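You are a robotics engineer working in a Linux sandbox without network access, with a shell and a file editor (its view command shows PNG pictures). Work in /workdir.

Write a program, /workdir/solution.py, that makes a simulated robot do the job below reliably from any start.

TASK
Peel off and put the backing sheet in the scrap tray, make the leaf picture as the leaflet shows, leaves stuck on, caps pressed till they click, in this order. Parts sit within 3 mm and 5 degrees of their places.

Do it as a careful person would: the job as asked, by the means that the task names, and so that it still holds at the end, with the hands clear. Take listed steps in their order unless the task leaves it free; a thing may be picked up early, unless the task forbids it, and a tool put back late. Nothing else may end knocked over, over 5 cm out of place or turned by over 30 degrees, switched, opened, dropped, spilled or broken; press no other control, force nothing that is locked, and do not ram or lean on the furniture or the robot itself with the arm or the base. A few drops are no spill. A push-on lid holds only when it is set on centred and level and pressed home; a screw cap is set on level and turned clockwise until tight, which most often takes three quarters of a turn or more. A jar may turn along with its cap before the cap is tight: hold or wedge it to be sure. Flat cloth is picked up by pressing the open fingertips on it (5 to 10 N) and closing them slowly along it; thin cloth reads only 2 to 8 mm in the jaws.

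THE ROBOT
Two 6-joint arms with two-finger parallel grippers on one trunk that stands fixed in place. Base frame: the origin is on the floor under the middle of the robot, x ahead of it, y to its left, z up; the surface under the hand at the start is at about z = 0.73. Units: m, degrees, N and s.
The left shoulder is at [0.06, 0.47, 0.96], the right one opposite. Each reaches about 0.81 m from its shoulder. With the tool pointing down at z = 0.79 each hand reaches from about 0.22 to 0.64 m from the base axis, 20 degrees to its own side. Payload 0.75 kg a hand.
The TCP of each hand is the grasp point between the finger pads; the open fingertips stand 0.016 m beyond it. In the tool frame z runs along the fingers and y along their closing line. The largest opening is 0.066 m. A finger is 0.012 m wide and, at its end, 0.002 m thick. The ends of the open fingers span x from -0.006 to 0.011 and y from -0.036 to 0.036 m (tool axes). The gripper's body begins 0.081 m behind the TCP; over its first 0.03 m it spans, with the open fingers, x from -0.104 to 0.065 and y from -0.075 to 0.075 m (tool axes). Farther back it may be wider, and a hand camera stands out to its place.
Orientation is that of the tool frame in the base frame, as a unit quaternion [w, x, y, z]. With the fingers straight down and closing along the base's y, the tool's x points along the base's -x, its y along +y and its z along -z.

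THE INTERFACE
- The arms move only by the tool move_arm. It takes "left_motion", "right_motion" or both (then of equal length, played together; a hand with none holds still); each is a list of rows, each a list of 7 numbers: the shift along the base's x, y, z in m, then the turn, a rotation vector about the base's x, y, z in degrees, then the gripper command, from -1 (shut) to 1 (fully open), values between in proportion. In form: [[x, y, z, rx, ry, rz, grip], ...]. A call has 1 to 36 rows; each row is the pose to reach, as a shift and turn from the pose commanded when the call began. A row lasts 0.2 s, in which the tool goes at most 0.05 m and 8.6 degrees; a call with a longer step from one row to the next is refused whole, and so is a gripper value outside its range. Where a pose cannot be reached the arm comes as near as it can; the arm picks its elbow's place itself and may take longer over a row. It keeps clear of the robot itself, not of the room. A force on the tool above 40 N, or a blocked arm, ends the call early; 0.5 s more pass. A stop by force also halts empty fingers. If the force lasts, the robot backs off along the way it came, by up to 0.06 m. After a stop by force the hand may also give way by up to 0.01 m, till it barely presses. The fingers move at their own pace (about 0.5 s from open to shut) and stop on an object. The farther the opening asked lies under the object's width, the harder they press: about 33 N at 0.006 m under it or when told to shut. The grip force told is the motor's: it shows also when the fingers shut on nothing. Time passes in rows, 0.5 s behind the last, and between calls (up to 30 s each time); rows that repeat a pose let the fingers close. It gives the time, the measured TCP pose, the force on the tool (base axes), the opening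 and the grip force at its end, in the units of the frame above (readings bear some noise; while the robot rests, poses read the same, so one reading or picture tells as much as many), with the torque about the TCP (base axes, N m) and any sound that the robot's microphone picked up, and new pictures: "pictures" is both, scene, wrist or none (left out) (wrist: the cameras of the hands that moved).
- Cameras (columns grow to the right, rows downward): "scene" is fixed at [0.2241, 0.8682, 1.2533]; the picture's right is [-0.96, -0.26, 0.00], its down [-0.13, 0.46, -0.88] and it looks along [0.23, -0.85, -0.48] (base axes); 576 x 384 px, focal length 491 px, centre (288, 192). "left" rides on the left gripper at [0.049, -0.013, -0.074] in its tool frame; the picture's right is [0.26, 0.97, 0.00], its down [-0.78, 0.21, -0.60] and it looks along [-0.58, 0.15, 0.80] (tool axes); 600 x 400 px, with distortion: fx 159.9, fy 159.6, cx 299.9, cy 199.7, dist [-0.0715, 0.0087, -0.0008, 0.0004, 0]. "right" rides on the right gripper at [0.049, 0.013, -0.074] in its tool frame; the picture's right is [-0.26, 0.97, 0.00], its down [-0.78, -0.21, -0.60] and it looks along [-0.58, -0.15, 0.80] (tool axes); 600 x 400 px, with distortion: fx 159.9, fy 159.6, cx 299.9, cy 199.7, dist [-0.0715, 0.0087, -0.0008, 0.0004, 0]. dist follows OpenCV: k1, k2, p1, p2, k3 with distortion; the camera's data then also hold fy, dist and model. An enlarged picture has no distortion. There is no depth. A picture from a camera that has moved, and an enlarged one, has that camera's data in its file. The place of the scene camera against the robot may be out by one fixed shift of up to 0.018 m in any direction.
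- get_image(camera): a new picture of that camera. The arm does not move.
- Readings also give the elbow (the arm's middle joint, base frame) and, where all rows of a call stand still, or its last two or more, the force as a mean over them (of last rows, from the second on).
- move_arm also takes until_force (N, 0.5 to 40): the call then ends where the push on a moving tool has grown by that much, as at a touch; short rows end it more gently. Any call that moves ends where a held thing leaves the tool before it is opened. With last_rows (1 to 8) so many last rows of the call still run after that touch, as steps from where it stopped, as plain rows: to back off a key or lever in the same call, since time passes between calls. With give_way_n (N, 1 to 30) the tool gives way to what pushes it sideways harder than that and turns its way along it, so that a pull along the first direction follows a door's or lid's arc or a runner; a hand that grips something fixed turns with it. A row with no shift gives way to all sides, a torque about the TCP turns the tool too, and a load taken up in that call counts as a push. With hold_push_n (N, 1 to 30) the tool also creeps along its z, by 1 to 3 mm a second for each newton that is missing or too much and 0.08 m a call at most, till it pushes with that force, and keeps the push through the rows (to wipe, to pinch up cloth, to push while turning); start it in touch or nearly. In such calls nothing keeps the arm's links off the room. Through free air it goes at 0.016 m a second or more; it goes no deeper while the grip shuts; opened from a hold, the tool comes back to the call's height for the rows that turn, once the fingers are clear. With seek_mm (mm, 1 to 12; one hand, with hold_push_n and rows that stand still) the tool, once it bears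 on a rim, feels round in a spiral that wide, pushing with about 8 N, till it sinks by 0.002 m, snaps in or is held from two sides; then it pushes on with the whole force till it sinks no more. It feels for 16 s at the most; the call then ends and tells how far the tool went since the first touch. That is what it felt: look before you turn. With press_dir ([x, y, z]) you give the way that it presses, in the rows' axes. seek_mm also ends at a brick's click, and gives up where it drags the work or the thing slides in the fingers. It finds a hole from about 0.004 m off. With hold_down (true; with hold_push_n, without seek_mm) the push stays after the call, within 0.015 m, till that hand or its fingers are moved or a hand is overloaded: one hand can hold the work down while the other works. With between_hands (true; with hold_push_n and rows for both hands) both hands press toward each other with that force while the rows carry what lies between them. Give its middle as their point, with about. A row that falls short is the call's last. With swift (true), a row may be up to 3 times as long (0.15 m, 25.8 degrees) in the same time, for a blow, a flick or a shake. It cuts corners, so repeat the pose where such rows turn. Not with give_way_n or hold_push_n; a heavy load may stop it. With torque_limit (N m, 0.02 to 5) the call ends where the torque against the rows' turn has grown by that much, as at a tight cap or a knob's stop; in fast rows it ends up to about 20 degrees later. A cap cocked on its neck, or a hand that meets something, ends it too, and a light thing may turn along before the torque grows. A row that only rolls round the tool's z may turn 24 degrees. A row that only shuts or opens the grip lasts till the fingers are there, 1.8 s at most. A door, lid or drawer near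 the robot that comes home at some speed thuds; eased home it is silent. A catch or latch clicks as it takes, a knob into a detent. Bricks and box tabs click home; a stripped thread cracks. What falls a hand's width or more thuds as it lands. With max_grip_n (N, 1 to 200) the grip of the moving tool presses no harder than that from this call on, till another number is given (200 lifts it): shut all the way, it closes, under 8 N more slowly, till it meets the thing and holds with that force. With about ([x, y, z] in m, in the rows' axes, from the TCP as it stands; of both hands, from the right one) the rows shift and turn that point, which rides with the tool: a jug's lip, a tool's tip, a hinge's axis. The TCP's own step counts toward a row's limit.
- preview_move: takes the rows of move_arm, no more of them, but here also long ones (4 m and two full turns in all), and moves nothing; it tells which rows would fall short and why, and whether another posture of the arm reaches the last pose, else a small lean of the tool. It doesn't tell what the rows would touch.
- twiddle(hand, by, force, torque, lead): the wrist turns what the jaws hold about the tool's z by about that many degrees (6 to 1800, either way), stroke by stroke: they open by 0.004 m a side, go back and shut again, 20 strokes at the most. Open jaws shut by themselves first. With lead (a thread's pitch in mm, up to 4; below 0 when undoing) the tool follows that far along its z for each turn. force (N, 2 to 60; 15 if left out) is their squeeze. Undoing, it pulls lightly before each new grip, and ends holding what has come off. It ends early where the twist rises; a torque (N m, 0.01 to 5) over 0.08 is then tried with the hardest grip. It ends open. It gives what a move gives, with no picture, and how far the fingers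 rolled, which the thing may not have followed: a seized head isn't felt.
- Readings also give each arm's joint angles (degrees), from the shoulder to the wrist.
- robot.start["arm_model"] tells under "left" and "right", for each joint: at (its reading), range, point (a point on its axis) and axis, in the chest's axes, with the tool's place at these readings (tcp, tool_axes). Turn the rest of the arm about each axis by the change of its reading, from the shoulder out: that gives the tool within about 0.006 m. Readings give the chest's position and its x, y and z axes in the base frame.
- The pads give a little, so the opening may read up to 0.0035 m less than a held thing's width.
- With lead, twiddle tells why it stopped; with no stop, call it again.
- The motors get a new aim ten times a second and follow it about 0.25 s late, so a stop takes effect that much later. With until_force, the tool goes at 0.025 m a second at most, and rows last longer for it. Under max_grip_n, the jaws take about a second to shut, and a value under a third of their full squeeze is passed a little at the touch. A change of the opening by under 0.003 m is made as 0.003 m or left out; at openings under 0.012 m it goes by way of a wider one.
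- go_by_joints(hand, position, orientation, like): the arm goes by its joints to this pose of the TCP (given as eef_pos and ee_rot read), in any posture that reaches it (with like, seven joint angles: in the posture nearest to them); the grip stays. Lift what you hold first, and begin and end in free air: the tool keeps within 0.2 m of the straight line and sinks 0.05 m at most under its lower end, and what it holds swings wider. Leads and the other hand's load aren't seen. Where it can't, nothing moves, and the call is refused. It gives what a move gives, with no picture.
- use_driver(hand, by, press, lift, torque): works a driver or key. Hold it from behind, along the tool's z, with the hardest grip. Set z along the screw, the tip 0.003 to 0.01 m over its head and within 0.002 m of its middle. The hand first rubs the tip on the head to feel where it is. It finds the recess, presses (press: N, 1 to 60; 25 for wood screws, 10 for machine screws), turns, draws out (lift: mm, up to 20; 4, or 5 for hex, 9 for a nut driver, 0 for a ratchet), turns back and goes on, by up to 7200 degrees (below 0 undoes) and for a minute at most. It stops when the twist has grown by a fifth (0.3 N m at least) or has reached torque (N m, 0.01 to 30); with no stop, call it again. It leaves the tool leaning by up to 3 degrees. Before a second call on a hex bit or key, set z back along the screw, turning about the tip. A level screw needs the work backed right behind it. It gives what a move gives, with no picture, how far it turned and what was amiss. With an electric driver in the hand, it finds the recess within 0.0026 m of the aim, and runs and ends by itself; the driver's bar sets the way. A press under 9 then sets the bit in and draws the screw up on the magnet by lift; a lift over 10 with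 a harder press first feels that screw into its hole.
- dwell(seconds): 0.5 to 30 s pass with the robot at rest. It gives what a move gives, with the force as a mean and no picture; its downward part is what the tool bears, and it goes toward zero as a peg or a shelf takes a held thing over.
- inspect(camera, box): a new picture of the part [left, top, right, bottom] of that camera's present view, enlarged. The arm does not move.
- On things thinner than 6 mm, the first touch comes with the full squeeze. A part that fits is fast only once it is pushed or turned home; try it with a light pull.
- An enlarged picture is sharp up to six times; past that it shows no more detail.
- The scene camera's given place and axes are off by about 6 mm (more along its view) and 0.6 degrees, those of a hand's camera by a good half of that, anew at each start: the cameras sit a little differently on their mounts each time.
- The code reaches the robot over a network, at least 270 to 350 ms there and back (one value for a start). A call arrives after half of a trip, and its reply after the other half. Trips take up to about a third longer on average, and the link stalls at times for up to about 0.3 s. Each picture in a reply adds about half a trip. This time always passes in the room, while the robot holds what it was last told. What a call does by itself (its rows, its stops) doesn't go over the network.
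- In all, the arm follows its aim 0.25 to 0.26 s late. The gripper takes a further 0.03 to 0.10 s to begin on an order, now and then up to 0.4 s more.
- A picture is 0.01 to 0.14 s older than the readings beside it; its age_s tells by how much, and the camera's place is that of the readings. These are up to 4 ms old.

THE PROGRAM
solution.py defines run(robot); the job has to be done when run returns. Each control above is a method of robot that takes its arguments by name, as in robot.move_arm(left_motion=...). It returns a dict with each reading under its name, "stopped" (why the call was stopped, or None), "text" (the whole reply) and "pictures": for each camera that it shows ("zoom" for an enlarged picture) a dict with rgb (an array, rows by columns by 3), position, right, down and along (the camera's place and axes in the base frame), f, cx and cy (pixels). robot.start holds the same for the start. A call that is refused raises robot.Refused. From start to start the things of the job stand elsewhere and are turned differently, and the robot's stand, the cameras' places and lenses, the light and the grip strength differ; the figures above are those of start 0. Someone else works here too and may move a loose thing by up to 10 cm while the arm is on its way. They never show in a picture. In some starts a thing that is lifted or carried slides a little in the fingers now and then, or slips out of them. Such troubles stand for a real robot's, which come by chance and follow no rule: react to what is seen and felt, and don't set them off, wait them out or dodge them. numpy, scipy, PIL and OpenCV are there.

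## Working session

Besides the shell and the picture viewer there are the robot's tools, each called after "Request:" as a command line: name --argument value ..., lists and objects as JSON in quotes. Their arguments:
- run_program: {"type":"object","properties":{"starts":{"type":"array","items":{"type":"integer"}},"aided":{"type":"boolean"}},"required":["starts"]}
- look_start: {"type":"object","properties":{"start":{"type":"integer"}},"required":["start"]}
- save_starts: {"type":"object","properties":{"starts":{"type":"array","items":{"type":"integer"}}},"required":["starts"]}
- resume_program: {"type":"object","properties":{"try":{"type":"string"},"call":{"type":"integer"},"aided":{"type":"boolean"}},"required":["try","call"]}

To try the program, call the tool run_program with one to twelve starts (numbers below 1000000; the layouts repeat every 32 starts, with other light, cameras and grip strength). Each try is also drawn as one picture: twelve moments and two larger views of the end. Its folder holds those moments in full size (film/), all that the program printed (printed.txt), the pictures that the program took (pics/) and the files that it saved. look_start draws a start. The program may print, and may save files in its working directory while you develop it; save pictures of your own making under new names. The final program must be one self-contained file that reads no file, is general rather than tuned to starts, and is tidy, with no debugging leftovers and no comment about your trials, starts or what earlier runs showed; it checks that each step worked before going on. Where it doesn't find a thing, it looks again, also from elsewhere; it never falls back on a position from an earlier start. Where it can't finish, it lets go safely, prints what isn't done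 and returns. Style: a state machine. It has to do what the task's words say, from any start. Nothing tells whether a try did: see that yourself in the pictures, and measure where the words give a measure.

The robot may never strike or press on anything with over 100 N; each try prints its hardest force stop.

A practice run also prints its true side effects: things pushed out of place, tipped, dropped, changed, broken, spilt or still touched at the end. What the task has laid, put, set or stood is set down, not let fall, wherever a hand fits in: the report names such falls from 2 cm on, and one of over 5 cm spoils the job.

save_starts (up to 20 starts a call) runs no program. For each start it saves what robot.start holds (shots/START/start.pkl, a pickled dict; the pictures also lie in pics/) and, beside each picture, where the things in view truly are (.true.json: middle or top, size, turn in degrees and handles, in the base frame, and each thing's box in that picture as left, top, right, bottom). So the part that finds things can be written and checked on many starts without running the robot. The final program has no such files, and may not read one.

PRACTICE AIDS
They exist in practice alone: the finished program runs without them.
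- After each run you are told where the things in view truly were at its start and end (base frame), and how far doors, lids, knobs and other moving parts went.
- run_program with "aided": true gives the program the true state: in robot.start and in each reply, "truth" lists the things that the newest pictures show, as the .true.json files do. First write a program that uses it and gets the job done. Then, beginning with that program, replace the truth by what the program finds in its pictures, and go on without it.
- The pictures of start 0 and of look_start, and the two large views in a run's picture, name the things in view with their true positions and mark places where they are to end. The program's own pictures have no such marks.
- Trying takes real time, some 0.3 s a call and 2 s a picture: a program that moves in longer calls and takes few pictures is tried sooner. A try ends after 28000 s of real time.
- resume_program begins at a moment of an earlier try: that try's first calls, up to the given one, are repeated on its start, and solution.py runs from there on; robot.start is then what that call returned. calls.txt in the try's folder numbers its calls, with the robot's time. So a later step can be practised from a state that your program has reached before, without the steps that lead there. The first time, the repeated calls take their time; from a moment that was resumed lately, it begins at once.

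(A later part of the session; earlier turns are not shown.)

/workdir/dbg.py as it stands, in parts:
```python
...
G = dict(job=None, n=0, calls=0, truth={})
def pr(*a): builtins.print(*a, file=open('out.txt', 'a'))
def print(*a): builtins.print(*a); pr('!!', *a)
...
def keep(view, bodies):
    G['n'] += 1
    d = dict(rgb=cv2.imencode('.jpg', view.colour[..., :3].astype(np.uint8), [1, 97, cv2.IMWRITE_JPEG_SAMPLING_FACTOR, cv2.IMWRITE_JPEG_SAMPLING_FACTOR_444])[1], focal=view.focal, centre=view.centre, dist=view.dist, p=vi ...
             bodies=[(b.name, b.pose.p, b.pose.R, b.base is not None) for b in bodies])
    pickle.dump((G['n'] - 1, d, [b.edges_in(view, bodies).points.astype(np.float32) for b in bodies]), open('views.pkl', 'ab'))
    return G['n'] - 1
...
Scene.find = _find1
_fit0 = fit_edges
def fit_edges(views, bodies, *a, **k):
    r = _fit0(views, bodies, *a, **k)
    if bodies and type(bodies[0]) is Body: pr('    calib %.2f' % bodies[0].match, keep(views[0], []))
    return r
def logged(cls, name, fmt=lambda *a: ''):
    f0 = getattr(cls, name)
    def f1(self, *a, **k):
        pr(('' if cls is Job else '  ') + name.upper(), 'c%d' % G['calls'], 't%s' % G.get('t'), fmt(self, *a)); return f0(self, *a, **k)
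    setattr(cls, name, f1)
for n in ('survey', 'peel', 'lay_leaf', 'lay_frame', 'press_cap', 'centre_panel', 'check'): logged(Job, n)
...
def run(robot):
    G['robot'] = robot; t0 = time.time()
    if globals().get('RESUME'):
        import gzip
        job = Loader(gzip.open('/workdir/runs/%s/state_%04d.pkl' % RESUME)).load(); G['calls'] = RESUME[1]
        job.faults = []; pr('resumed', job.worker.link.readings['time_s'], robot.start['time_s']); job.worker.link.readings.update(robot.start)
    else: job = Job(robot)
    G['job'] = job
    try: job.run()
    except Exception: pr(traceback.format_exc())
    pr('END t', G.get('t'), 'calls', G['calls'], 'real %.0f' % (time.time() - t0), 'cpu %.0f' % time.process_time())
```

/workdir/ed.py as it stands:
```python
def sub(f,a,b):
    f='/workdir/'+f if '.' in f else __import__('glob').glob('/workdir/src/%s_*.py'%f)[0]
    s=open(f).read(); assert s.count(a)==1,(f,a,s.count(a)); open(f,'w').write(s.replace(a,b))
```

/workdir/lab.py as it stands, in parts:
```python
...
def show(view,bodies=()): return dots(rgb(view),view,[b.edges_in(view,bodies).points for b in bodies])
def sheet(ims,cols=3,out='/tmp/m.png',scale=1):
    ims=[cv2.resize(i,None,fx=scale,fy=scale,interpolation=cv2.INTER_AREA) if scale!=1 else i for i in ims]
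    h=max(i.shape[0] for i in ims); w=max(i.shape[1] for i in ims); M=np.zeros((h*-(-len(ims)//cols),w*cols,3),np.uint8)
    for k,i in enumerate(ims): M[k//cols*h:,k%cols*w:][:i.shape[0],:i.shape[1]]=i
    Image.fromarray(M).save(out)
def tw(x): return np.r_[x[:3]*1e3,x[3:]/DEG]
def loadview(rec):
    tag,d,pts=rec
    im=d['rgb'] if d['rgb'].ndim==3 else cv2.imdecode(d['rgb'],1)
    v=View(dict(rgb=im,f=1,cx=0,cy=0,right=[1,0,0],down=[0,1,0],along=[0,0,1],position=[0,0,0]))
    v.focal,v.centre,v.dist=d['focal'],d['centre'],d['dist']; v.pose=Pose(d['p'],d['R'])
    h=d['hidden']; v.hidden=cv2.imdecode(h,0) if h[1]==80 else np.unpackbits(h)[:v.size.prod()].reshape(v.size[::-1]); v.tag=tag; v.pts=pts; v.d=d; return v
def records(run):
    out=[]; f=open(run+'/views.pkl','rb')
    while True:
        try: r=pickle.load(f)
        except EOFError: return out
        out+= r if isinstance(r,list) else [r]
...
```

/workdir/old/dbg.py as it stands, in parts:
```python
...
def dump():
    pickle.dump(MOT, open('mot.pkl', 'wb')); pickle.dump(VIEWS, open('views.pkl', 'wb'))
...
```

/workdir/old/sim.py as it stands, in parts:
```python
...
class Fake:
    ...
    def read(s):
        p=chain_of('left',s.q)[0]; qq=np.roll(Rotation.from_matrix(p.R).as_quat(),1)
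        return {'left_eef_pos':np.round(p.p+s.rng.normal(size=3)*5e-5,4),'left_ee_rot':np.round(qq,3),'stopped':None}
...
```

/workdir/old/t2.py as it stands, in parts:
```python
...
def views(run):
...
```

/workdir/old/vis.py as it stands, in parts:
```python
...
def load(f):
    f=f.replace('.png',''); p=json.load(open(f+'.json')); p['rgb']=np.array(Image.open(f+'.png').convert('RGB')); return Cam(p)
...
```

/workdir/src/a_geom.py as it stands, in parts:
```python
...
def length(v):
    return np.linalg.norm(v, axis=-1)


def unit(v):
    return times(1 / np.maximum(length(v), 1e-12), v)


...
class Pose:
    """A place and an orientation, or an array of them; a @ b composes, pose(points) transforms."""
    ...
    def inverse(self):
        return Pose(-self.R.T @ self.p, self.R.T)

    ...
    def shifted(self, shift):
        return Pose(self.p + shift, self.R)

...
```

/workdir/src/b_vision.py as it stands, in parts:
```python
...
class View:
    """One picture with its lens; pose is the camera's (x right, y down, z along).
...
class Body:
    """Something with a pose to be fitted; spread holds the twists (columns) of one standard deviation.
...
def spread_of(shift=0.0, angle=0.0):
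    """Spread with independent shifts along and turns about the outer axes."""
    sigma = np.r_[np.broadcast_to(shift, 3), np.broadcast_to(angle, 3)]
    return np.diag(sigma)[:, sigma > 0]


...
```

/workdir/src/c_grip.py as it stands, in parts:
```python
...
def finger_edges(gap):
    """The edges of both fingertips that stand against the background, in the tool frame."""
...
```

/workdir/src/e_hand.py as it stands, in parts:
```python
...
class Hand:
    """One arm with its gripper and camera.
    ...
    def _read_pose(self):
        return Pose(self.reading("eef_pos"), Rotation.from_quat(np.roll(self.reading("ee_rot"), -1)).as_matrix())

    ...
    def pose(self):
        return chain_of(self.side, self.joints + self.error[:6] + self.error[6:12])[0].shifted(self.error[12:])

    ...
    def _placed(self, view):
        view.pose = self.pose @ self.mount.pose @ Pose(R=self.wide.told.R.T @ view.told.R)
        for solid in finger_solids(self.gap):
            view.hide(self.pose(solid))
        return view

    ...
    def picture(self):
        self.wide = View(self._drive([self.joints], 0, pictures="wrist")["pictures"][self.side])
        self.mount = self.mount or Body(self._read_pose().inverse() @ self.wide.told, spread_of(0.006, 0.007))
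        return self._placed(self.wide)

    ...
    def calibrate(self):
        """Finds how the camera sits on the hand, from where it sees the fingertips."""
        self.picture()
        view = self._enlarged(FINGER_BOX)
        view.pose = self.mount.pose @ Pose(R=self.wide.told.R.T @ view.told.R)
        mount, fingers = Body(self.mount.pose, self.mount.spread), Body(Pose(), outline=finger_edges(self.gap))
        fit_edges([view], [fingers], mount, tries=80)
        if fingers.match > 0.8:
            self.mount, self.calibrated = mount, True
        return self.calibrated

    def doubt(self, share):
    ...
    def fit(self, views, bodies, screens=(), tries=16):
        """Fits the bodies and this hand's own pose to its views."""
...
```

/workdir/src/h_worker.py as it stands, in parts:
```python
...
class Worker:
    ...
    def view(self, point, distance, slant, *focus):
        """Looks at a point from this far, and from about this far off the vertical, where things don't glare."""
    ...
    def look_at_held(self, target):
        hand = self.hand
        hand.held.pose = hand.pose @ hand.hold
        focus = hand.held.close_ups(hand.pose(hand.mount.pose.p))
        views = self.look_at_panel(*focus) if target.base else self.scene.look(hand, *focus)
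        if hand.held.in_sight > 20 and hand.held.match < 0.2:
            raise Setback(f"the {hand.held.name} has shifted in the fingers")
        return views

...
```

View /tmp/m.png

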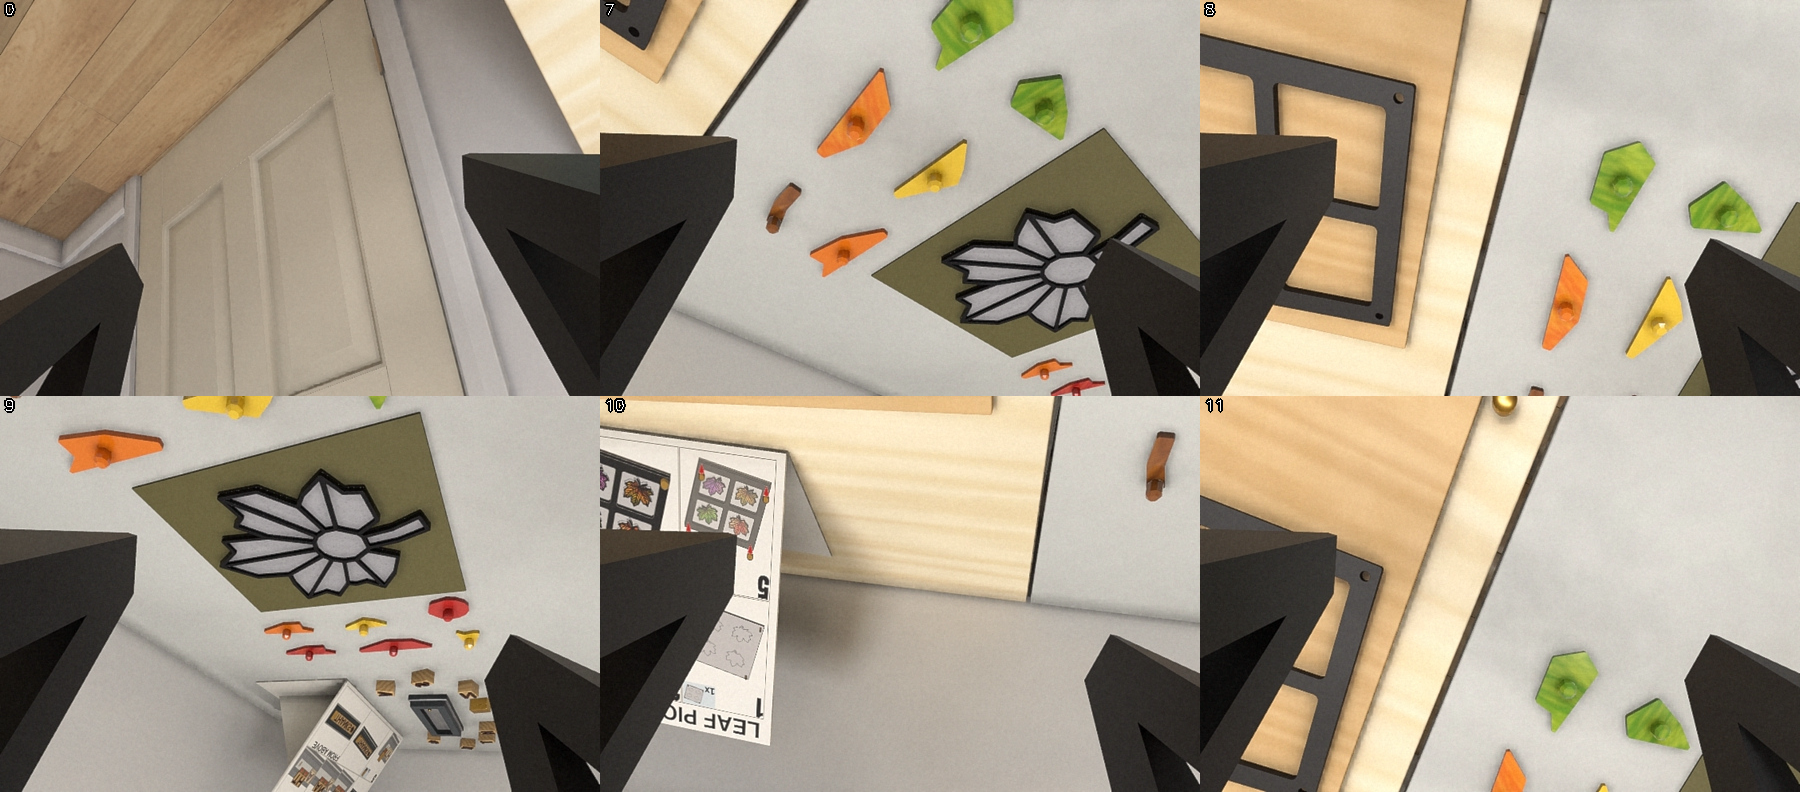

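```bash
cd /workdir; cat > c16.py <<'E'
from lab import *
import sys
def told(n,side):
    s=pickle.load(open('shots/%d/start.pkl'%n,'rb'))
    P=Pose(s[side+'_eef_pos'],Rotation.from_quat(np.roll(s[side+'_ee_rot'],-1)).as_matrix())
    return P.inverse()@View(s['pictures'][side]).told
M={s:told(0,s) for s in ('left','right')}
R=records('runs/045_start97'); ims=[]
for i in (7,9,10):
    rec=R[i]; side='left'
    for sig,ang,tries in ((0.006,0.007,80),(0.006,0.012,200),(0.008,0.02,200)):
        v=loadview(rec); v.pose=Pose(M[side].p,M[side].R)
        mount=Body(M[side],spread_of(sig,ang)); f=Body(Pose(),outline=finger_edges(0.066)); t0=time.time()
        if sig==0.006 and ang==0.007: ims.append(show(v,[f]))
        fit_edges([v],[f],mount,tries=tries); print(i,sig,ang,'%.2f/%d %s'%(f.match,f.in_sight,tw(mount.pose-M[side]).round(1)),v.focal,v.centre)
        if tries==80 or ang==0.02: ims.append(show(v,[f]))
sheet(ims)
E
python c16.py; head -c 600 runs/045_start97/calls.txt; ls runs/045_start97 | head -20
```

```text
7 0.006 0.007 0.68/50 [-9.7 -0.9  6.2  0.1 -0.1 -0.1] [502.4 502.4] [299.4 329.6]
7 0.006 0.012 0.66/51 [-9.4 -0.7  5.7  0.1 -0.2 -0. ] [502.4 502.4] [299.4 329.6]
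7 0.008 0.02 0.68/50 [-9.5 -0.8  6.4  0.1 -0.3 -0.1] [502.4 502.4] [299.4 329.6]
9 0.006 0.007 0.57/55 [-8.2 -0.1  1.2 -0.2 -0.1  0.2] [502.4 502.4] [299.4 329.6]
9 0.006 0.012 0.58/55 [-8.1 -0.2  1.4 -0.3 -0.2  0.2] [502.4 502.4] [299.4 329.6]
9 0.008 0.02 0.95/47 [-9.8 -1.   8.5  0.4 -0.5 -0.2] [502.4 502.4] [299.4 329.6]
10 0.006 0.007 0.61/51 [-9.  -0.5  3.9 -0.1 -0.1  0.1] [502.4 502.4] [299.4 329.6]
10 0.006 0.012 0.90/48 [-10.   -1.1   8.4   0.3  -0.4  -0.2] [502.4 502.4] [299.4 329.6]
10 0.008 0.02 0.91/47 [-9.8 -1.   8.5  0.4 -0.5 -0.2] [502.4 502.4] [299.4 329.6]
1 2.9 s move_arm
2 6.2 s move_arm
3 7.3 s move_arm
4 7.8 s inspect
5 11.4 s move_arm
6 12.5 s move_arm
7 14.3 s move_arm
8 14.9 s inspect
9 18.8 s move_arm
10 19.9 s move_arm
11 20.4 s inspect
12 25.2 s inspect
13 26.1 s inspect
14 29.0 s move_arm
15 30.1 s move_arm
16 30.6 s inspect
17 33.1 s inspect
18 33.8 s inspect
19 34.6 s inspect
20 35.5 s inspect
21 36.3 s inspect
22 40.0 s move_arm
23 43.3 s move_arm
24 44.4 s move_arm
25 45.0 s inspect
26 48.5 s move_arm
27 49.6 s move_arm
28 50.1 s inspect
29 54.9 s move_arm
30 56.1 s move_arm
31 56.6 s inspect
32 61.0 s move_arm
33 62.0 s move_arm
calls.txt
film
film.png
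out.txt
pics
printed.txt
solution.py
views.pkl
```

View /tmp/m.png

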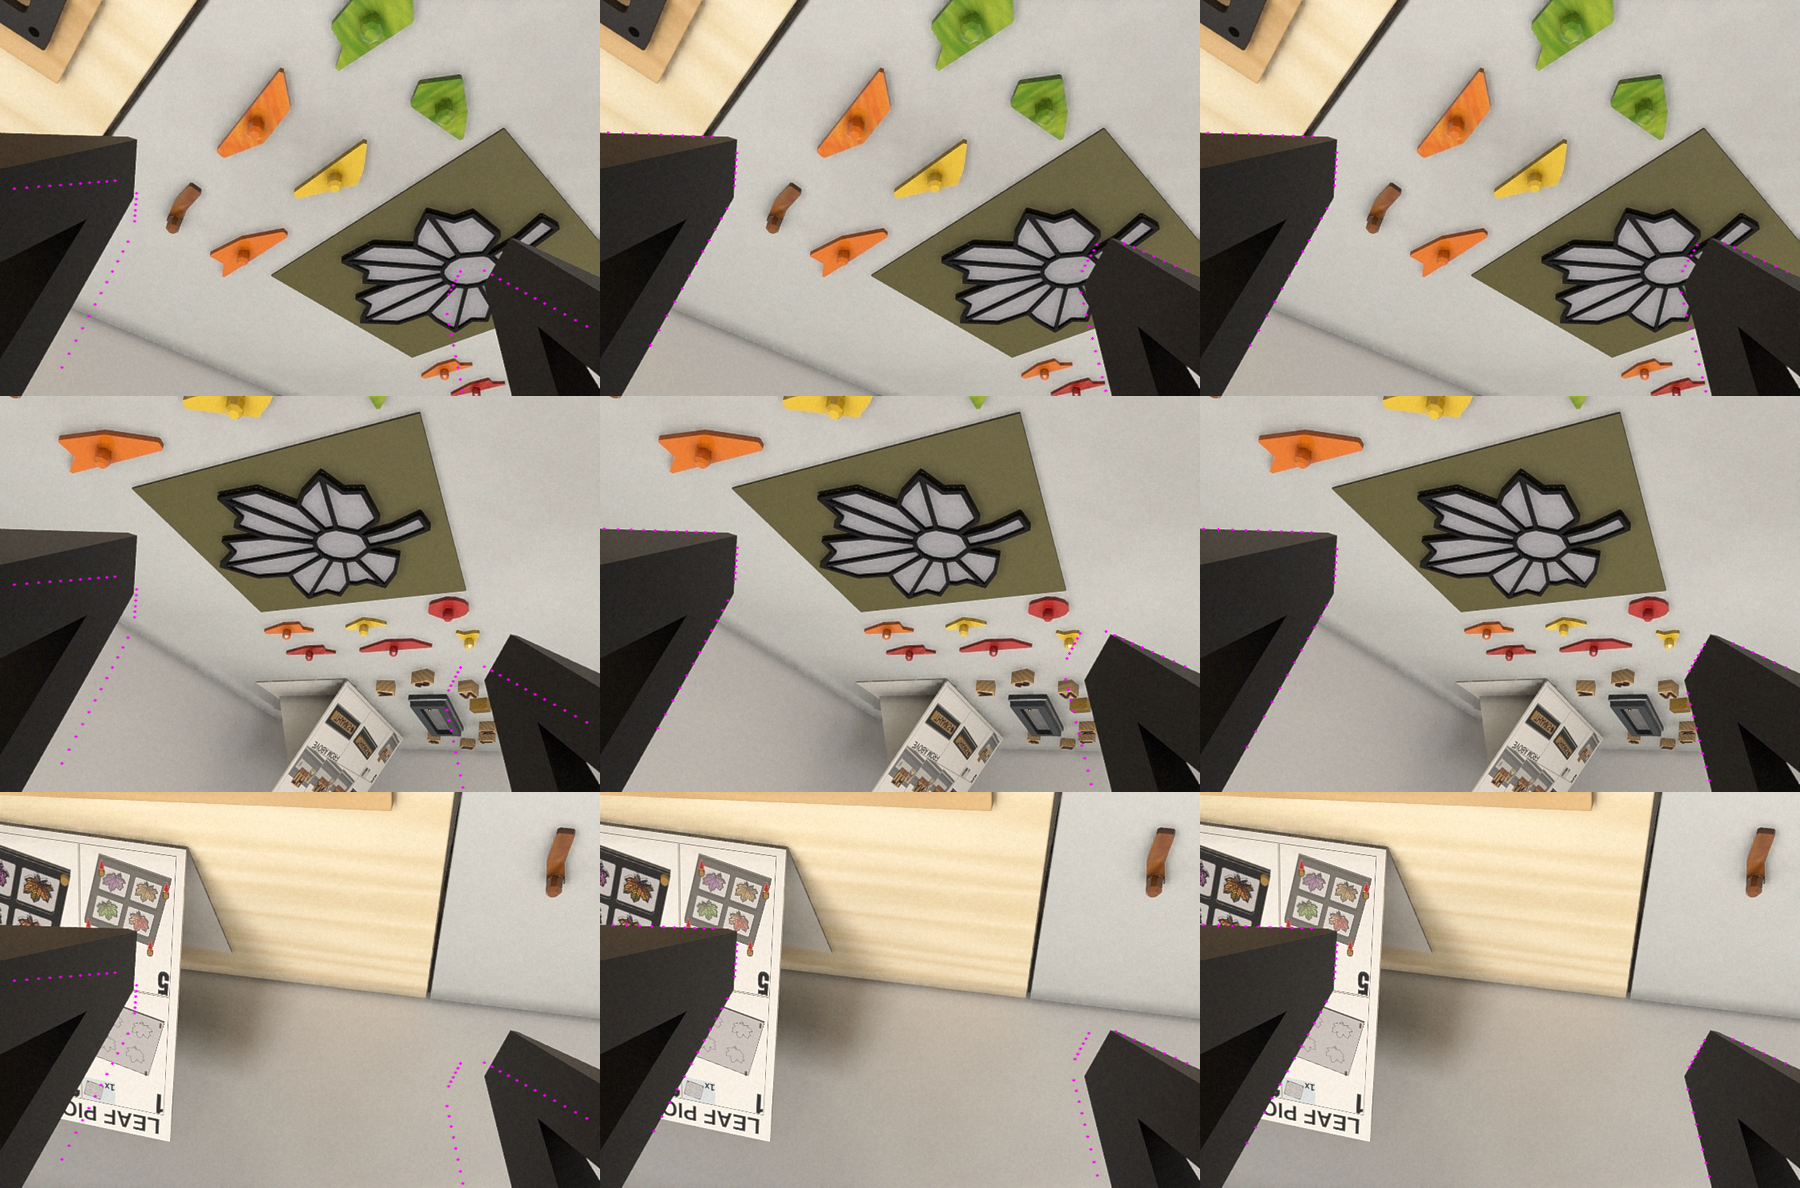

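```bash
cd /workdir; cat src/a_geom.py | sed -n 1,120p; cat > c10.py <<'E'
from lab import *
import sys
def told(n,side):
    s=pickle.load(open('shots/%d/start.pkl'%n,'rb'))
    P=Pose(s[side+'_eef_pos'],Rotation.from_quat(np.roll(s[side+'_ee_rot'],-1)).as_matrix())
    return P.inverse()@View(s['pictures'][side]).told
M={s:told(0,s) for s in ('left','right')}
seen={}
for run in sorted(glob.glob('runs/03[3-9]_*')+glob.glob('runs/04*'),reverse=True):
    st=run.split('start')[1]
    try: R=records(run)
    except Exception: continue
    for rec in R:
        d=rec[1]
        if d.get('bodies')!=[] or np.abs(d['p']).max()>0.1: continue
        side='right' if d['p'][1]>0 else 'left'
        k=seen.setdefault((st,side),[])
        if len(k)<(5 if st in('97','29') else 1): k.append(rec)
pickle.dump((M,seen),open('/tmp/cal.pkl','wb'))
E
python c10.py
```

```text
"""Makes the leaf picture: backing sheet to the tray, four leaves, the frame and four corner caps.

The hand cameras do all the seeing. Models of the parts are fitted to the edges in their pictures, together
with the errors of the arm that carries the camera, in a frame that is tied to the mat on the work board."""

from collections import Counter, namedtuple
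from enum import Enum, auto
from functools import partial
from itertools import permutations, product

import cv2
import numpy as np
from scipy.ndimage import gaussian_filter, gaussian_filter1d, maximum_filter, uniform_filter
from scipy.spatial.transform import Rotation

MM = 0.001
DEG = np.pi / 180
AHEAD, LEFT, UP = np.eye(3)


class Setback(Exception):
    """A step didn't work."""


# ---------------------------------------------------------------- geometry

def turn(vector):
    """Rotation matrices of rotation vectors (radians)."""
    return Rotation.from_rotvec(np.reshape(vector, (-1, 3))).as_matrix().reshape(*np.shape(vector), 3)


def turn_of(matrix):
    return Rotation.from_matrix(matrix).as_rotvec()


def times(amounts, vector):
    return np.asarray(amounts, float)[..., None] * vector


def turned(matrix, vector):
    return np.einsum("...ij,...j->...i", matrix, vector)


def length(v):
    return np.linalg.norm(v, axis=-1)


def unit(v):
    return times(1 / np.maximum(length(v), 1e-12), v)


def wrap(angle, period=2 * np.pi):
    return (angle + period / 2) % period - period / 2


def bearing(v):
    return np.arctan2(v[..., 1], v[..., 0])


def along(angle):
    return times(np.cos(angle), AHEAD) + times(np.sin(angle), LEFT)


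def lattice(xs, ys, z=0.0):
    return np.stack(np.broadcast_arrays(np.reshape(xs, (-1, 1)), ys, z), -1)


def lowest(costs):
    """The index of the least value in an array."""
    return np.unravel_index(np.argmin(costs), np.shape(costs))


class Pose:
    """A place and an orientation, or an array of them; a @ b composes, pose(points) transforms."""

    def __init__(self, p=(0, 0, 0), R=np.eye(3)):
        self.shape = np.broadcast_shapes(np.shape(p)[:-1], np.shape(R)[:-2])
        self.p = np.broadcast_to(np.asarray(p, float), (*self.shape, 3)).copy()
        self.R = np.broadcast_to(R, (*self.shape, 3, 3)).copy()

    @staticmethod
    def flat(point, yaw=0.0):
        return Pose(point, turn(times(yaw, UP)))

    def __getitem__(self, index):
        index = index if isinstance(index, tuple) else (index,)
        return Pose(self.p[(*index, slice(None))], self.R[(*index, slice(None), slice(None))])

    def __matmul__(self, other):
        return Pose(self(other.p), self.R @ other.R)

    def __call__(self, points):
        return turned(self.R, points) + self.p

    def __sub__(self, other):
        """The shift and turn, in outer axes, that bring other here."""
        return np.r_[self.p - other.p, turn_of(self.R @ other.R.T)]

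    def listed(self):
        return Pose(self.p.reshape(-1, 3), self.R.reshape(-1, 3, 3))

    def inverse(self):
        return Pose(-self.R.T @ self.p, self.R.T)

    def moved(self, twist):
        return Pose(self.p + twist[:3], turn(twist[3:]) @ self.R)

    def shifted(self, shift):
        return Pose(self.p + shift, self.R)

    def raised(self, height):
        return self.shifted(times(height, UP))

    def levelled(self, z):
        return Pose.flat(np.r_[self.p[:2], z], self.yaw)

    @property
    def yaw(self):
        return bearing(self.R[..., 0])
```

```bash
cd /workdir; cat > c16.py <<'E'
from lab import *
import sys
M,seen=pickle.load(open('/tmp/cal.pkl','rb')) if False else (None,None)
import __main__
M,seen=pickle.load(open('/tmp/cal.pkl','rb'))
def cal(rec,side,shift0=np.zeros(3)):
    v=loadview(rec); nominal=M[side].shifted(shift0)
    def attempt(p,s=0.004):
        v.pose=Pose(p,nominal.R)
        mount,f=Body(v.pose,spread_of(s,0.007)),Body(Pose(),outline=finger_edges(0.066))
        fit_edges([v],[f],mount); return f,mount
    f,m=max((attempt(nominal.p+np.array(s)) for s in product((-0.008,0,0.008),repeat=3)),key=lambda r:r[0].support)
    f,m=attempt(m.pose.p)
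    return f,m
rng=np.random.default_rng(1); S=[]
for (st,side),recs in seen.items():
    for rec in recs:
        t0=time.time(); f,m=cal(rec,side); t=time.time()-t0
        d=tw(m.pose-M[side]); S.append(d)
        # same with the nominal place put 15 mm off the found one
        off=m.pose.p-M[side].p+0.016*unit(rng.normal(size=3))
        f2,m2=cal(rec,side,off)
        e=length(m2.pose.p-m.pose.p)*1e3
        if f.match<0.9 or f2.match<0.85 or e>0.5 or st=='97': print(st,side,'%.2f/%d'%(f.match,f.in_sight),d.round(1),'| %.2f %.1f'%(f2.match,e),'%.1fs'%t)
print(len(S),np.std(S,0),np.abs(S).max(0))
E
python c16.py
```

```text
97 right 0.95/55 [-4.8 -0.5  0.6 -0.1 -0.  -0. ] | 0.95 0.0 0.5s
97 left 0.82/48 [-10.3  -1.2   8.3   0.2  -0.1  -0.2] | 0.82 0.0 0.5s
97 left 0.86/48 [-10.4  -1.3   8.3   0.2  -0.1  -0.2] | 0.86 0.0 0.6s
97 left 0.91/48 [-10.3  -1.2   8.3   0.2  -0.1  -0.3] | 0.91 0.0 0.5s
97 left 0.87/48 [-10.3  -1.2   8.3   0.2  -0.1  -0.3] | 0.87 0.0 0.6s
97 left 0.84/48 [-10.3  -1.3   8.3   0.2  -0.1  -0.3] | 0.84 0.0 0.5s
96 left 0.90/51 [ 2.7  5.9  0.1 -0.2 -0.  -0. ] | 0.90 0.0 0.5s
95 left 0.84/54 [-2.1  0.3  1.2 -0.1 -0.   0.3] | 0.84 0.0 0.6s
91 left 0.84/49 [ 0.1  2.5  6.5  0.1  0.1 -0.1] | 0.84 0.0 0.5s
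106 left 0.83/51 [ 0.6  4.4  1.8  0.1  0.  -0.1] | 0.83 0.1 0.4s
102 left 0.85/56 [-1.4 -1.1 -1.4  0.3  0.  -0.3] | 0.85 0.0 0.5s
100 left 0.88/55 [-3.1 -1.1  0.2  0.  -0.2 -0. ] | 0.88 0.0 0.6s
84 left 0.87/55 [ 0.2 -1.6  0.5  0.2 -0.  -0.3] | 0.87 0.0 0.5s
83 left 0.89/53 [-1.8 -1.3  2.1 -0.  -0.  -0.2] | 0.89 0.0 0.5s
82 left 0.85/55 [ 1.5  2.4 -2.9 -0.1 -0.1  0.1] | 0.85 0.0 0.6s
80 left 0.87/56 [-3.1 -1.3 -1.1  0.1 -0.2 -0.2] | 0.87 0.0 0.6s
71 left 0.86/53 [ 4.6  1.6 -0.1 -0.1  0.   0.1] | 0.86 0.0 0.6s
69 left 0.86/56 [-0.2  3.1 -4.   0.2  0.1 -0.2] | 0.86 0.0 0.6s
58 left 0.89/56 [ 1.2 -1.4 -2.8  0.1  0.  -0.3] | 0.89 0.1 0.5s
54 left 0.87/54 [-2.7  3.3 -0.6 -0.1 -0.1  0.2] | 0.87 0.0 0.5s
34 left 0.86/56 [ 1.1 -1.6 -3.5  0.1 -0.  -0.5] | 0.86 0.0 0.6s
6 left 0.87/50 [ 1.3 -0.6  5.2 -0.   0.1  0.1] | 0.87 0.0 0.6s
12 left 0.88/56 [-0.   1.8 -2.8 -0.   0.  -0. ] | 0.88 0.0 0.5s
10 left 0.84/55 [-2.2 -0.7  0.1  0.1 -0.  -0.2] | 0.84 0.0 0.5s
1 left 0.87/52 [-1.8  0.9  2.8 -0.  -0.1  0. ] | 0.87 0.0 0.5s
23 left 0.88/55 [-2.4  0.4  0.4  0.3 -0.2 -0.4] | 0.87 0.0 0.5s
100 [3.6  2.09 3.85 0.13 0.07 0.18] [10.36  5.86  8.34  0.3   0.2   0.48]
```

```bash
cd /workdir; grep -n "mount" src/*.py dbg.py | grep -v b_vision; cat ed.py; python - <<'E'
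from ed import sub
sub('e','''        view.pose = self.mount.pose @ Pose(R=self.wide.told.R.T @ view.told.R)
        mount, fingers = Body(self.mount.pose, self.mount.spread), Body(Pose(), outline=finger_edges(self.gap))
        fit_edges([view], [fingers], mount, tries=80)
        if fingers.match > 0.8:
            self.mount, self.calibrated = mount, True
        return self.calibrated
''','''        fingers = Body(Pose(), outline=finger_edges(self.gap))

        def fit_from(place):
            camera = Body(Pose(place, self.mount.R), spread_of(0.004, 0.007))
            view.pose = camera.pose @ Pose(R=self.wide.told.R.T @ view.told.R)
            fit_edges([view], [fingers], camera)
            return fingers.support, camera.pose

        fits = [fit_from(self.mount.p + shift) for shift in product((-0.008, 0, 0.008), repeat=3)]
        mount = fit_from(max(fits, key=lambda fit: fit[0])[1].p)[1]
        if fingers.match > 0.72:
            self.mount, self.calibrated = mount, True
        return self.calibrated
''')
sub('e','self.mount = self.mount or Body(self._read_pose().inverse() @ self.wide.told, spread_of(0.006, 0.007))','self.mount = self.mount or self._read_pose().inverse() @ self.wide.told')
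sub('e','view.pose = self.pose @ self.mount.pose @','view.pose = self.pose @ self.mount @')
sub('h','hand.mount.pose.p','hand.mount.p')
s=open('dbg.py').read()
s=s.replace('''_fit0 = fit_edges
def fit_edges(views, bodies, *a, **k):
    r = _fit0(views, bodies, *a, **k)
    if bodies and type(bodies[0]) is Body: pr('    calib %.2f' % bodies[0].match, keep(views[0], []))
    return r
''','''_fit0 = fit_edges
def fit_edges(views, bodies, *a, **k):
    r = _fit0(views, bodies, *a, **k)
    if bodies and type(bodies[0]) is Body: G['cal'] = (views[0], bodies[0])
    return r
_cal0 = Hand.calibrate
def _cal1(self):
    m0 = self.mount; ok = _cal0(self); pr('    calib %.2f' % G['cal'][1].match, keep(G['cal'][0], []), tw(self.mount - self._read_pose().inverse() @ self.wide.told)); return ok
Hand.calibrate = _cal1
''')
s=s.replace('''        job.faults = []; pr(''','''        for h in job.worker.hands: h.mount = getattr(h.mount, 'pose', h.mount)
        job.faults = []; pr(''')
open('dbg.py','w').write(s)
E
grep -n "mount" src/*.py | grep -v b_vision
```

```text
src/a_geom.py:36:def times(amounts, vector):
src/a_geom.py:37:    return np.asarray(amounts, float)[..., None] * vector
src/e_hand.py:56:        self.mount, self.wide, self.calibrated, self.located = None, None, False, False
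src/e_hand.py:191:        view.pose = self.pose @ self.mount.pose @ Pose(R=self.wide.told.R.T @ view.told.R)
src/e_hand.py:201:        self.mount = self.mount or Body(self._read_pose().inverse() @ self.wide.told, spread_of(0.006, 0.007))
src/e_hand.py:216:        view.pose = self.mount.pose @ Pose(R=self.wide.told.R.T @ view.told.R)
src/e_hand.py:217:        mount, fingers = Body(self.mount.pose, self.mount.spread), Body(Pose(), outline=finger_edges(self.gap))
src/e_hand.py:218:        fit_edges([view], [fingers], mount, tries=80)
src/e_hand.py:220:            self.mount, self.calibrated = mount, True
src/g_plan.py:120:            for amount, index in sorted(zip(there - here, (0, 1))):
src/g_plan.py:121:                if abs(amount) > 0.009:
src/g_plan.py:122:                    pose = pose @ Pose(CORNERS[index] * amount)
src/h_worker.py:168:        focus = hand.held.close_ups(hand.pose(hand.mount.pose.p))
def sub(f,a,b):
    f='/workdir/'+f if '.' in f else __import__('glob').glob('/workdir/src/%s_*.py'%f)[0]
    s=open(f).read(); assert s.count(a)==1,(f,a,s.count(a)); open(f,'w').write(s.replace(a,b))
src/a_geom.py:36:def times(amounts, vector):
src/a_geom.py:37:    return np.asarray(amounts, float)[..., None] * vector
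src/e_hand.py:56:        self.mount, self.wide, self.calibrated, self.located = None, None, False, False
src/e_hand.py:191:        view.pose = self.pose @ self.mount @ Pose(R=self.wide.told.R.T @ view.told.R)
src/e_hand.py:201:        self.mount = self.mount or self._read_pose().inverse() @ self.wide.told
src/e_hand.py:219:            camera = Body(Pose(place, self.mount.R), spread_of(0.004, 0.007))
src/e_hand.py:224:        fits = [fit_from(self.mount.p + shift) for shift in product((-0.008, 0, 0.008), repeat=3)]
src/e_hand.py:225:        mount = fit_from(max(fits, key=lambda fit: fit[0])[1].p)[1]
src/e_hand.py:227:            self.mount, self.calibrated = mount, True
src/g_plan.py:120:            for amount, index in sorted(zip(there - here, (0, 1))):
src/g_plan.py:121:                if abs(amount) > 0.009:
src/g_plan.py:122:                    pose = pose @ Pose(CORNERS[index] * amount)
src/h_worker.py:168:        focus = hand.held.close_ups(hand.pose(hand.mount.p))
```

```bash
cd /workdir; cat src/f_scene.py
```

```text
# ---------------------------------------------------------------- what lies where

def snapshot(things):
    return [(thing, dict(vars(thing))) for thing in things]


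def restore(states):
    for thing, state in states:
        vars(thing).update(state)


def best_of(things, trials):
    """Runs each trial from the same state of the things, and keeps the state after the one that scores highest."""
    start, results = snapshot(things), []
    for trial in trials:
        restore(start)
        results.append((trial(), snapshot(things)))
    score, states = max(results, key=lambda result: result[0], default=(0, start))
    restore(states)
    return score


def match_of(parts, unseen=0.0):
    """The share of their edges in sight that the last fit found; a few edges count for little."""
    in_sight = sum(part.in_sight for part in parts)
    return (sum(part.support for part in parts) + unseen * max(60 - in_sight, 0)) / max(in_sight, 60)


class Scene:
    """The parts of the job. Those in known lie at a known place, and are followed in every picture."""

    def __init__(self):
        self.mat, self.board, self.stands = Mat(), Board(), Stands()
        self.panel, self.sheet, self.tray, self.frame = Panel(), Sheet(), Tray(), Frame()
        self.leaves = [Leaf(*row) for row in DESIGN]
        self.pins, self.caps = [Pin(corner) for corner in CORNERS], [Cap() for _ in CORNERS]
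        self.known = []

    def note(self, part, pose, spread, base=None):
        part.put(pose, spread, base)
        if part not in self.known:
            self.known.append(part)

    def forget(self, part):
        if part in self.known:
            self.known.remove(part)

    def doubt(self, part):
        """Has a loose part looked for anew; one on the panel is found with the panel."""
        if part.base is None:
            self.forget(part)

    def loose(self, parts):
        return [part for part in parts if part.base is None]

    @property
    def on_panel(self):
        """The panel and all that rides on it."""
        return [part for part in self.known if self.panel in (part, part.base)]

    def obstacles(self, but=None):
        """All that stands up from the table, other than this part and what rides on it."""
        return [part for part in (self.board, self.stands, *self.known) if but is None or but not in (part, part.base)]

    def floor(self, points, margin=0.0, but=None):
        """The height of the highest thing within the margin of each point."""
        heights = [np.where(part.distance(points) < margin, part.top, TABLE_Z) for part in self.obstacles(but)]
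        if self.tray in self.known:
            heights.append(np.where(self.tray.contains(points), self.tray.top - self.tray.depth, TABLE_Z))
        return np.max(heights, 0)

    def crowding(self, tools, part):
        """0 where the open fingers have room round the part, 1 where they would touch something else."""
        points = tools[..., None](gripper_points(part.gap))
        room = np.min([np.where(points[..., 2] < other.top + 0.0005, other.distance(points), 1).min(-1)
                       for other in self.obstacles(part)], 0)
        return np.clip(1 - room / 0.005, 0, 2)

    def on_table(self, points):
        """Whether the points lie on the job's own table, in front of the leaflet."""
        local = self.mat.pose.inverse()(points)
        return (local[..., 0] > -0.264) & (local[..., 0] < 0.16) & (np.abs(local[..., 1]) < 0.42)

    def look(self, hand, *focus):
        """Updates the hand, what it holds and all that it sees; each focus holds points to be enlarged."""
        views = [hand.picture()] + [hand.zoom(points) for points in focus]
        held = [hand.held] if hand.held else []
        if hand.held and hand.held is not self.sheet:
            self._follow_held(hand, views)
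        elif hand.held:
            hand.held.pose = hand.pose @ hand.hold
        best_of([hand, *views, *self.known], self._trials(hand, views, held))
        return views

    def _trials(self, hand, views, screens):
        """A fit from what is known; if the mat or the panel then match badly, also one that doubts it."""
        yield lambda: self._follow(hand, views, screens, 0)
        if not hand.located or (self.mat.in_sight > 40 and self.mat.match < 0.4):
            yield lambda: 0.85 * self._follow(hand, views, screens, 0.4) * (self.mat.match > 0.5)
        elif match_of(self.on_panel, unseen=1) < 0.4:
            yield lambda: 0.85 * self._follow(hand, views, screens, 0.2) * (match_of(self.on_panel) > 0.45)

    def _follow(self, hand, views, screens, doubt):
        """Fits the hand and the known parts. Parts that don't show where they should have no say, and stay."""
        hand.doubt(doubt)
        before, sight = [(part, part.local, part.spread) for part in self.known], snapshot([hand, *views])
        self.panel.loosen(doubt * lying(0.01, 3 * DEG))
        for part in self.loose(self.known[1:]):
            part.loosen(lying(0.0003, 0.2 * DEG * (part not in self.caps)))
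        priors, tries = snapshot(self.known), 60 if doubt else 12
        hand.fit(views, self.known, screens, tries)
        strays = [part for part in self.known
                  if max(other.match for other in self.known if part in (other, other.base)) < 0.25]
        for part, local, spread in before:
            if part in strays:
                part.local, part.spread = local, spread
        if sum(part.in_sight for part in strays) > 40:
            restore(sight + [(part, state) for part, state in priors if part not in strays])
            hand.fit(views, [part for part in self.known if part not in strays], screens + strays, tries)
        return sum(part.support for part in self.known)

    def _follow_held(self, hand, views):
        part, axes = hand.held, np.kron(np.eye(2), hand.pose.R)

        def fit(factor):
            part.put(hand.pose @ part.gripped(hand.hold), axes @ part.slack * factor)
            fit_edges(views[1:] or views, [part])
            return part.match - 0.02 * factor

        best_of([part], [lambda: fit(1), lambda: fit(6)])
        if part.match > part.least_match:
            hand.hold = hand.pose.inverse() @ part.pose
        part.pose = hand.pose @ hand.hold

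    def find_mat(self, hand):
        """Looks for the mat with the panel on it, and ties the frame of the scene to it."""
        view, mat, panel = hand.picture(), self.mat, self.panel

        def fit(guess):
            mat.put(guess.levelled(MAT_Z), lying(0.03, 4 * DEG))
            panel.put(guess.levelled(MAT_Z + panel.thick), lying(0.002, 1 * DEG), mat)
            hand.fit([view], [mat, panel], tries=40)
            return (mat.match + panel.match) / 2 * (min(mat.in_sight, panel.in_sight) > 45)

        guesses = search(view, [mat, panel], np.array([0.53, 0, MAT_Z + 0.003]), 0.25)
        if best_of([hand, view, mat, panel], [lambda: 0.45] + [partial(fit, guess) for guess in guesses]) <= 0.45:
            return False
        self.note(mat, mat.pose, spread_of())
        for part in (self.board, self.stands):
            part.put(mat.pose @ part.place, spread_of())
        self.note(panel, panel.pose, lying(0.003, 1.5 * DEG))
        for pin in self.pins:
            self.note(pin, panel.pose @ pin.place, lying(0.0002, 0), panel)
        self.note(self.sheet, panel.pose, spread_of(), panel)
        return True

    def find_panel(self, view):
        """Checks that the panel, with all that rides on it, matches the view; if not, looks for it nearby."""
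        panel, before, riders = self.panel, self.panel.pose, self.on_panel
        if match_of(riders, unseen=0.7) > 0.3:
            return True

        def fit(guess):
            panel.put(guess.levelled(before.p[2]), lying(0.005, 3 * DEG))
            panel.pose = panel.nearest_to(before)
            fit_edges([view], riders)
            return match_of(riders)

        top = self.frame if self.frame.base else panel
        guesses = search(view, [top], top.pose.p, 0.13)
        return best_of(riders, [lambda: 0.45] + [partial(fit, guess) for guess in guesses]) > 0.45

    def find(self, hand, part, view, centre, half, hints=()):
        """Looks for the part in the view, within half of the centre, and notes how it lies."""
        self.forget(part)
        eye = view.pose.p
        for guess in [*part.guesses(view, centre, half), *hints]:
            if not self.on_table(guess.p) or self._taken(part, eye, guess.p):
                continue
            large = part.half * view.focal[0] / length(guess.p - eye) > 35 or part.half > 0.05
            close = view if large else hand.zoom(guess.p + CORNERS * (part.half + 0.008))
            trials = [partial(self._fit_stance, part, close, Pose(point, axes), height, spread, oddness)
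                      for axes, height, spread, oddness in part.stances(guess)
                      for point in self._rests(eye, guess.p, height)]
            if best_of([part], [lambda: part.least_match] + trials) > part.least_match:
                self.note(part, part.pose, part.spread)
                return True
        return False

    def _taken(self, part, eye, point):
        """Whether another small part is known to lie on the line of sight to the point."""
        return any(length(crossing(point[None], eye, other.pose.p[2]) - other.pose.p[:2]) < max(other.half, 0.012)
                   for other in self.known if other.half < 0.05 and other.half * 4 > part.half)

    def _rests(self, eye, point, height):
        """The points on a line of sight that lie at this height over something, or nearly over it."""
        levels = np.unique(np.round(self.floor(point + lattice(*[np.arange(-0.03, 0.031, 0.003)] * 2)), 3))
        points = eye + times((levels + height - eye[2]) / (point[2] - eye[2]), point - eye)
        return points[np.abs(self.floor(points[:, None] + CORNERS * 0.004) - levels[:, None]).min(1) < 0.001]

    def _fit_stance(self, part, view, pose, height, spread, oddness):
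        """The part may seem a little nearer or farther than it is; if it lies flat, it ends at its true height.

        It scores less where it would reach into something higher, or overhang an edge."""
        sight = unit(pose.p - view.pose.p)
        part.put(pose, np.c_[spread, np.r_[0.003 * sight, 0, 0, 0]])
        fit_edges([view], [part], screens=self.known, tries=6)
        score = part.support / max(part.in_sight, 36) + part.evidence(view) - oddness
        if not spread[2].any():
            part.put(part.pose.shifted(sight * (pose.p[2] - part.pose.p[2]) / sight[2]), spread * 0.3)
        rise = self.floor(part.pose.p + CORNERS * 0.004) - (pose.p[2] - height)
        return score - np.mean(0.4 * (rise > 0.002) + 0.1 * (rise < -0.002))
```

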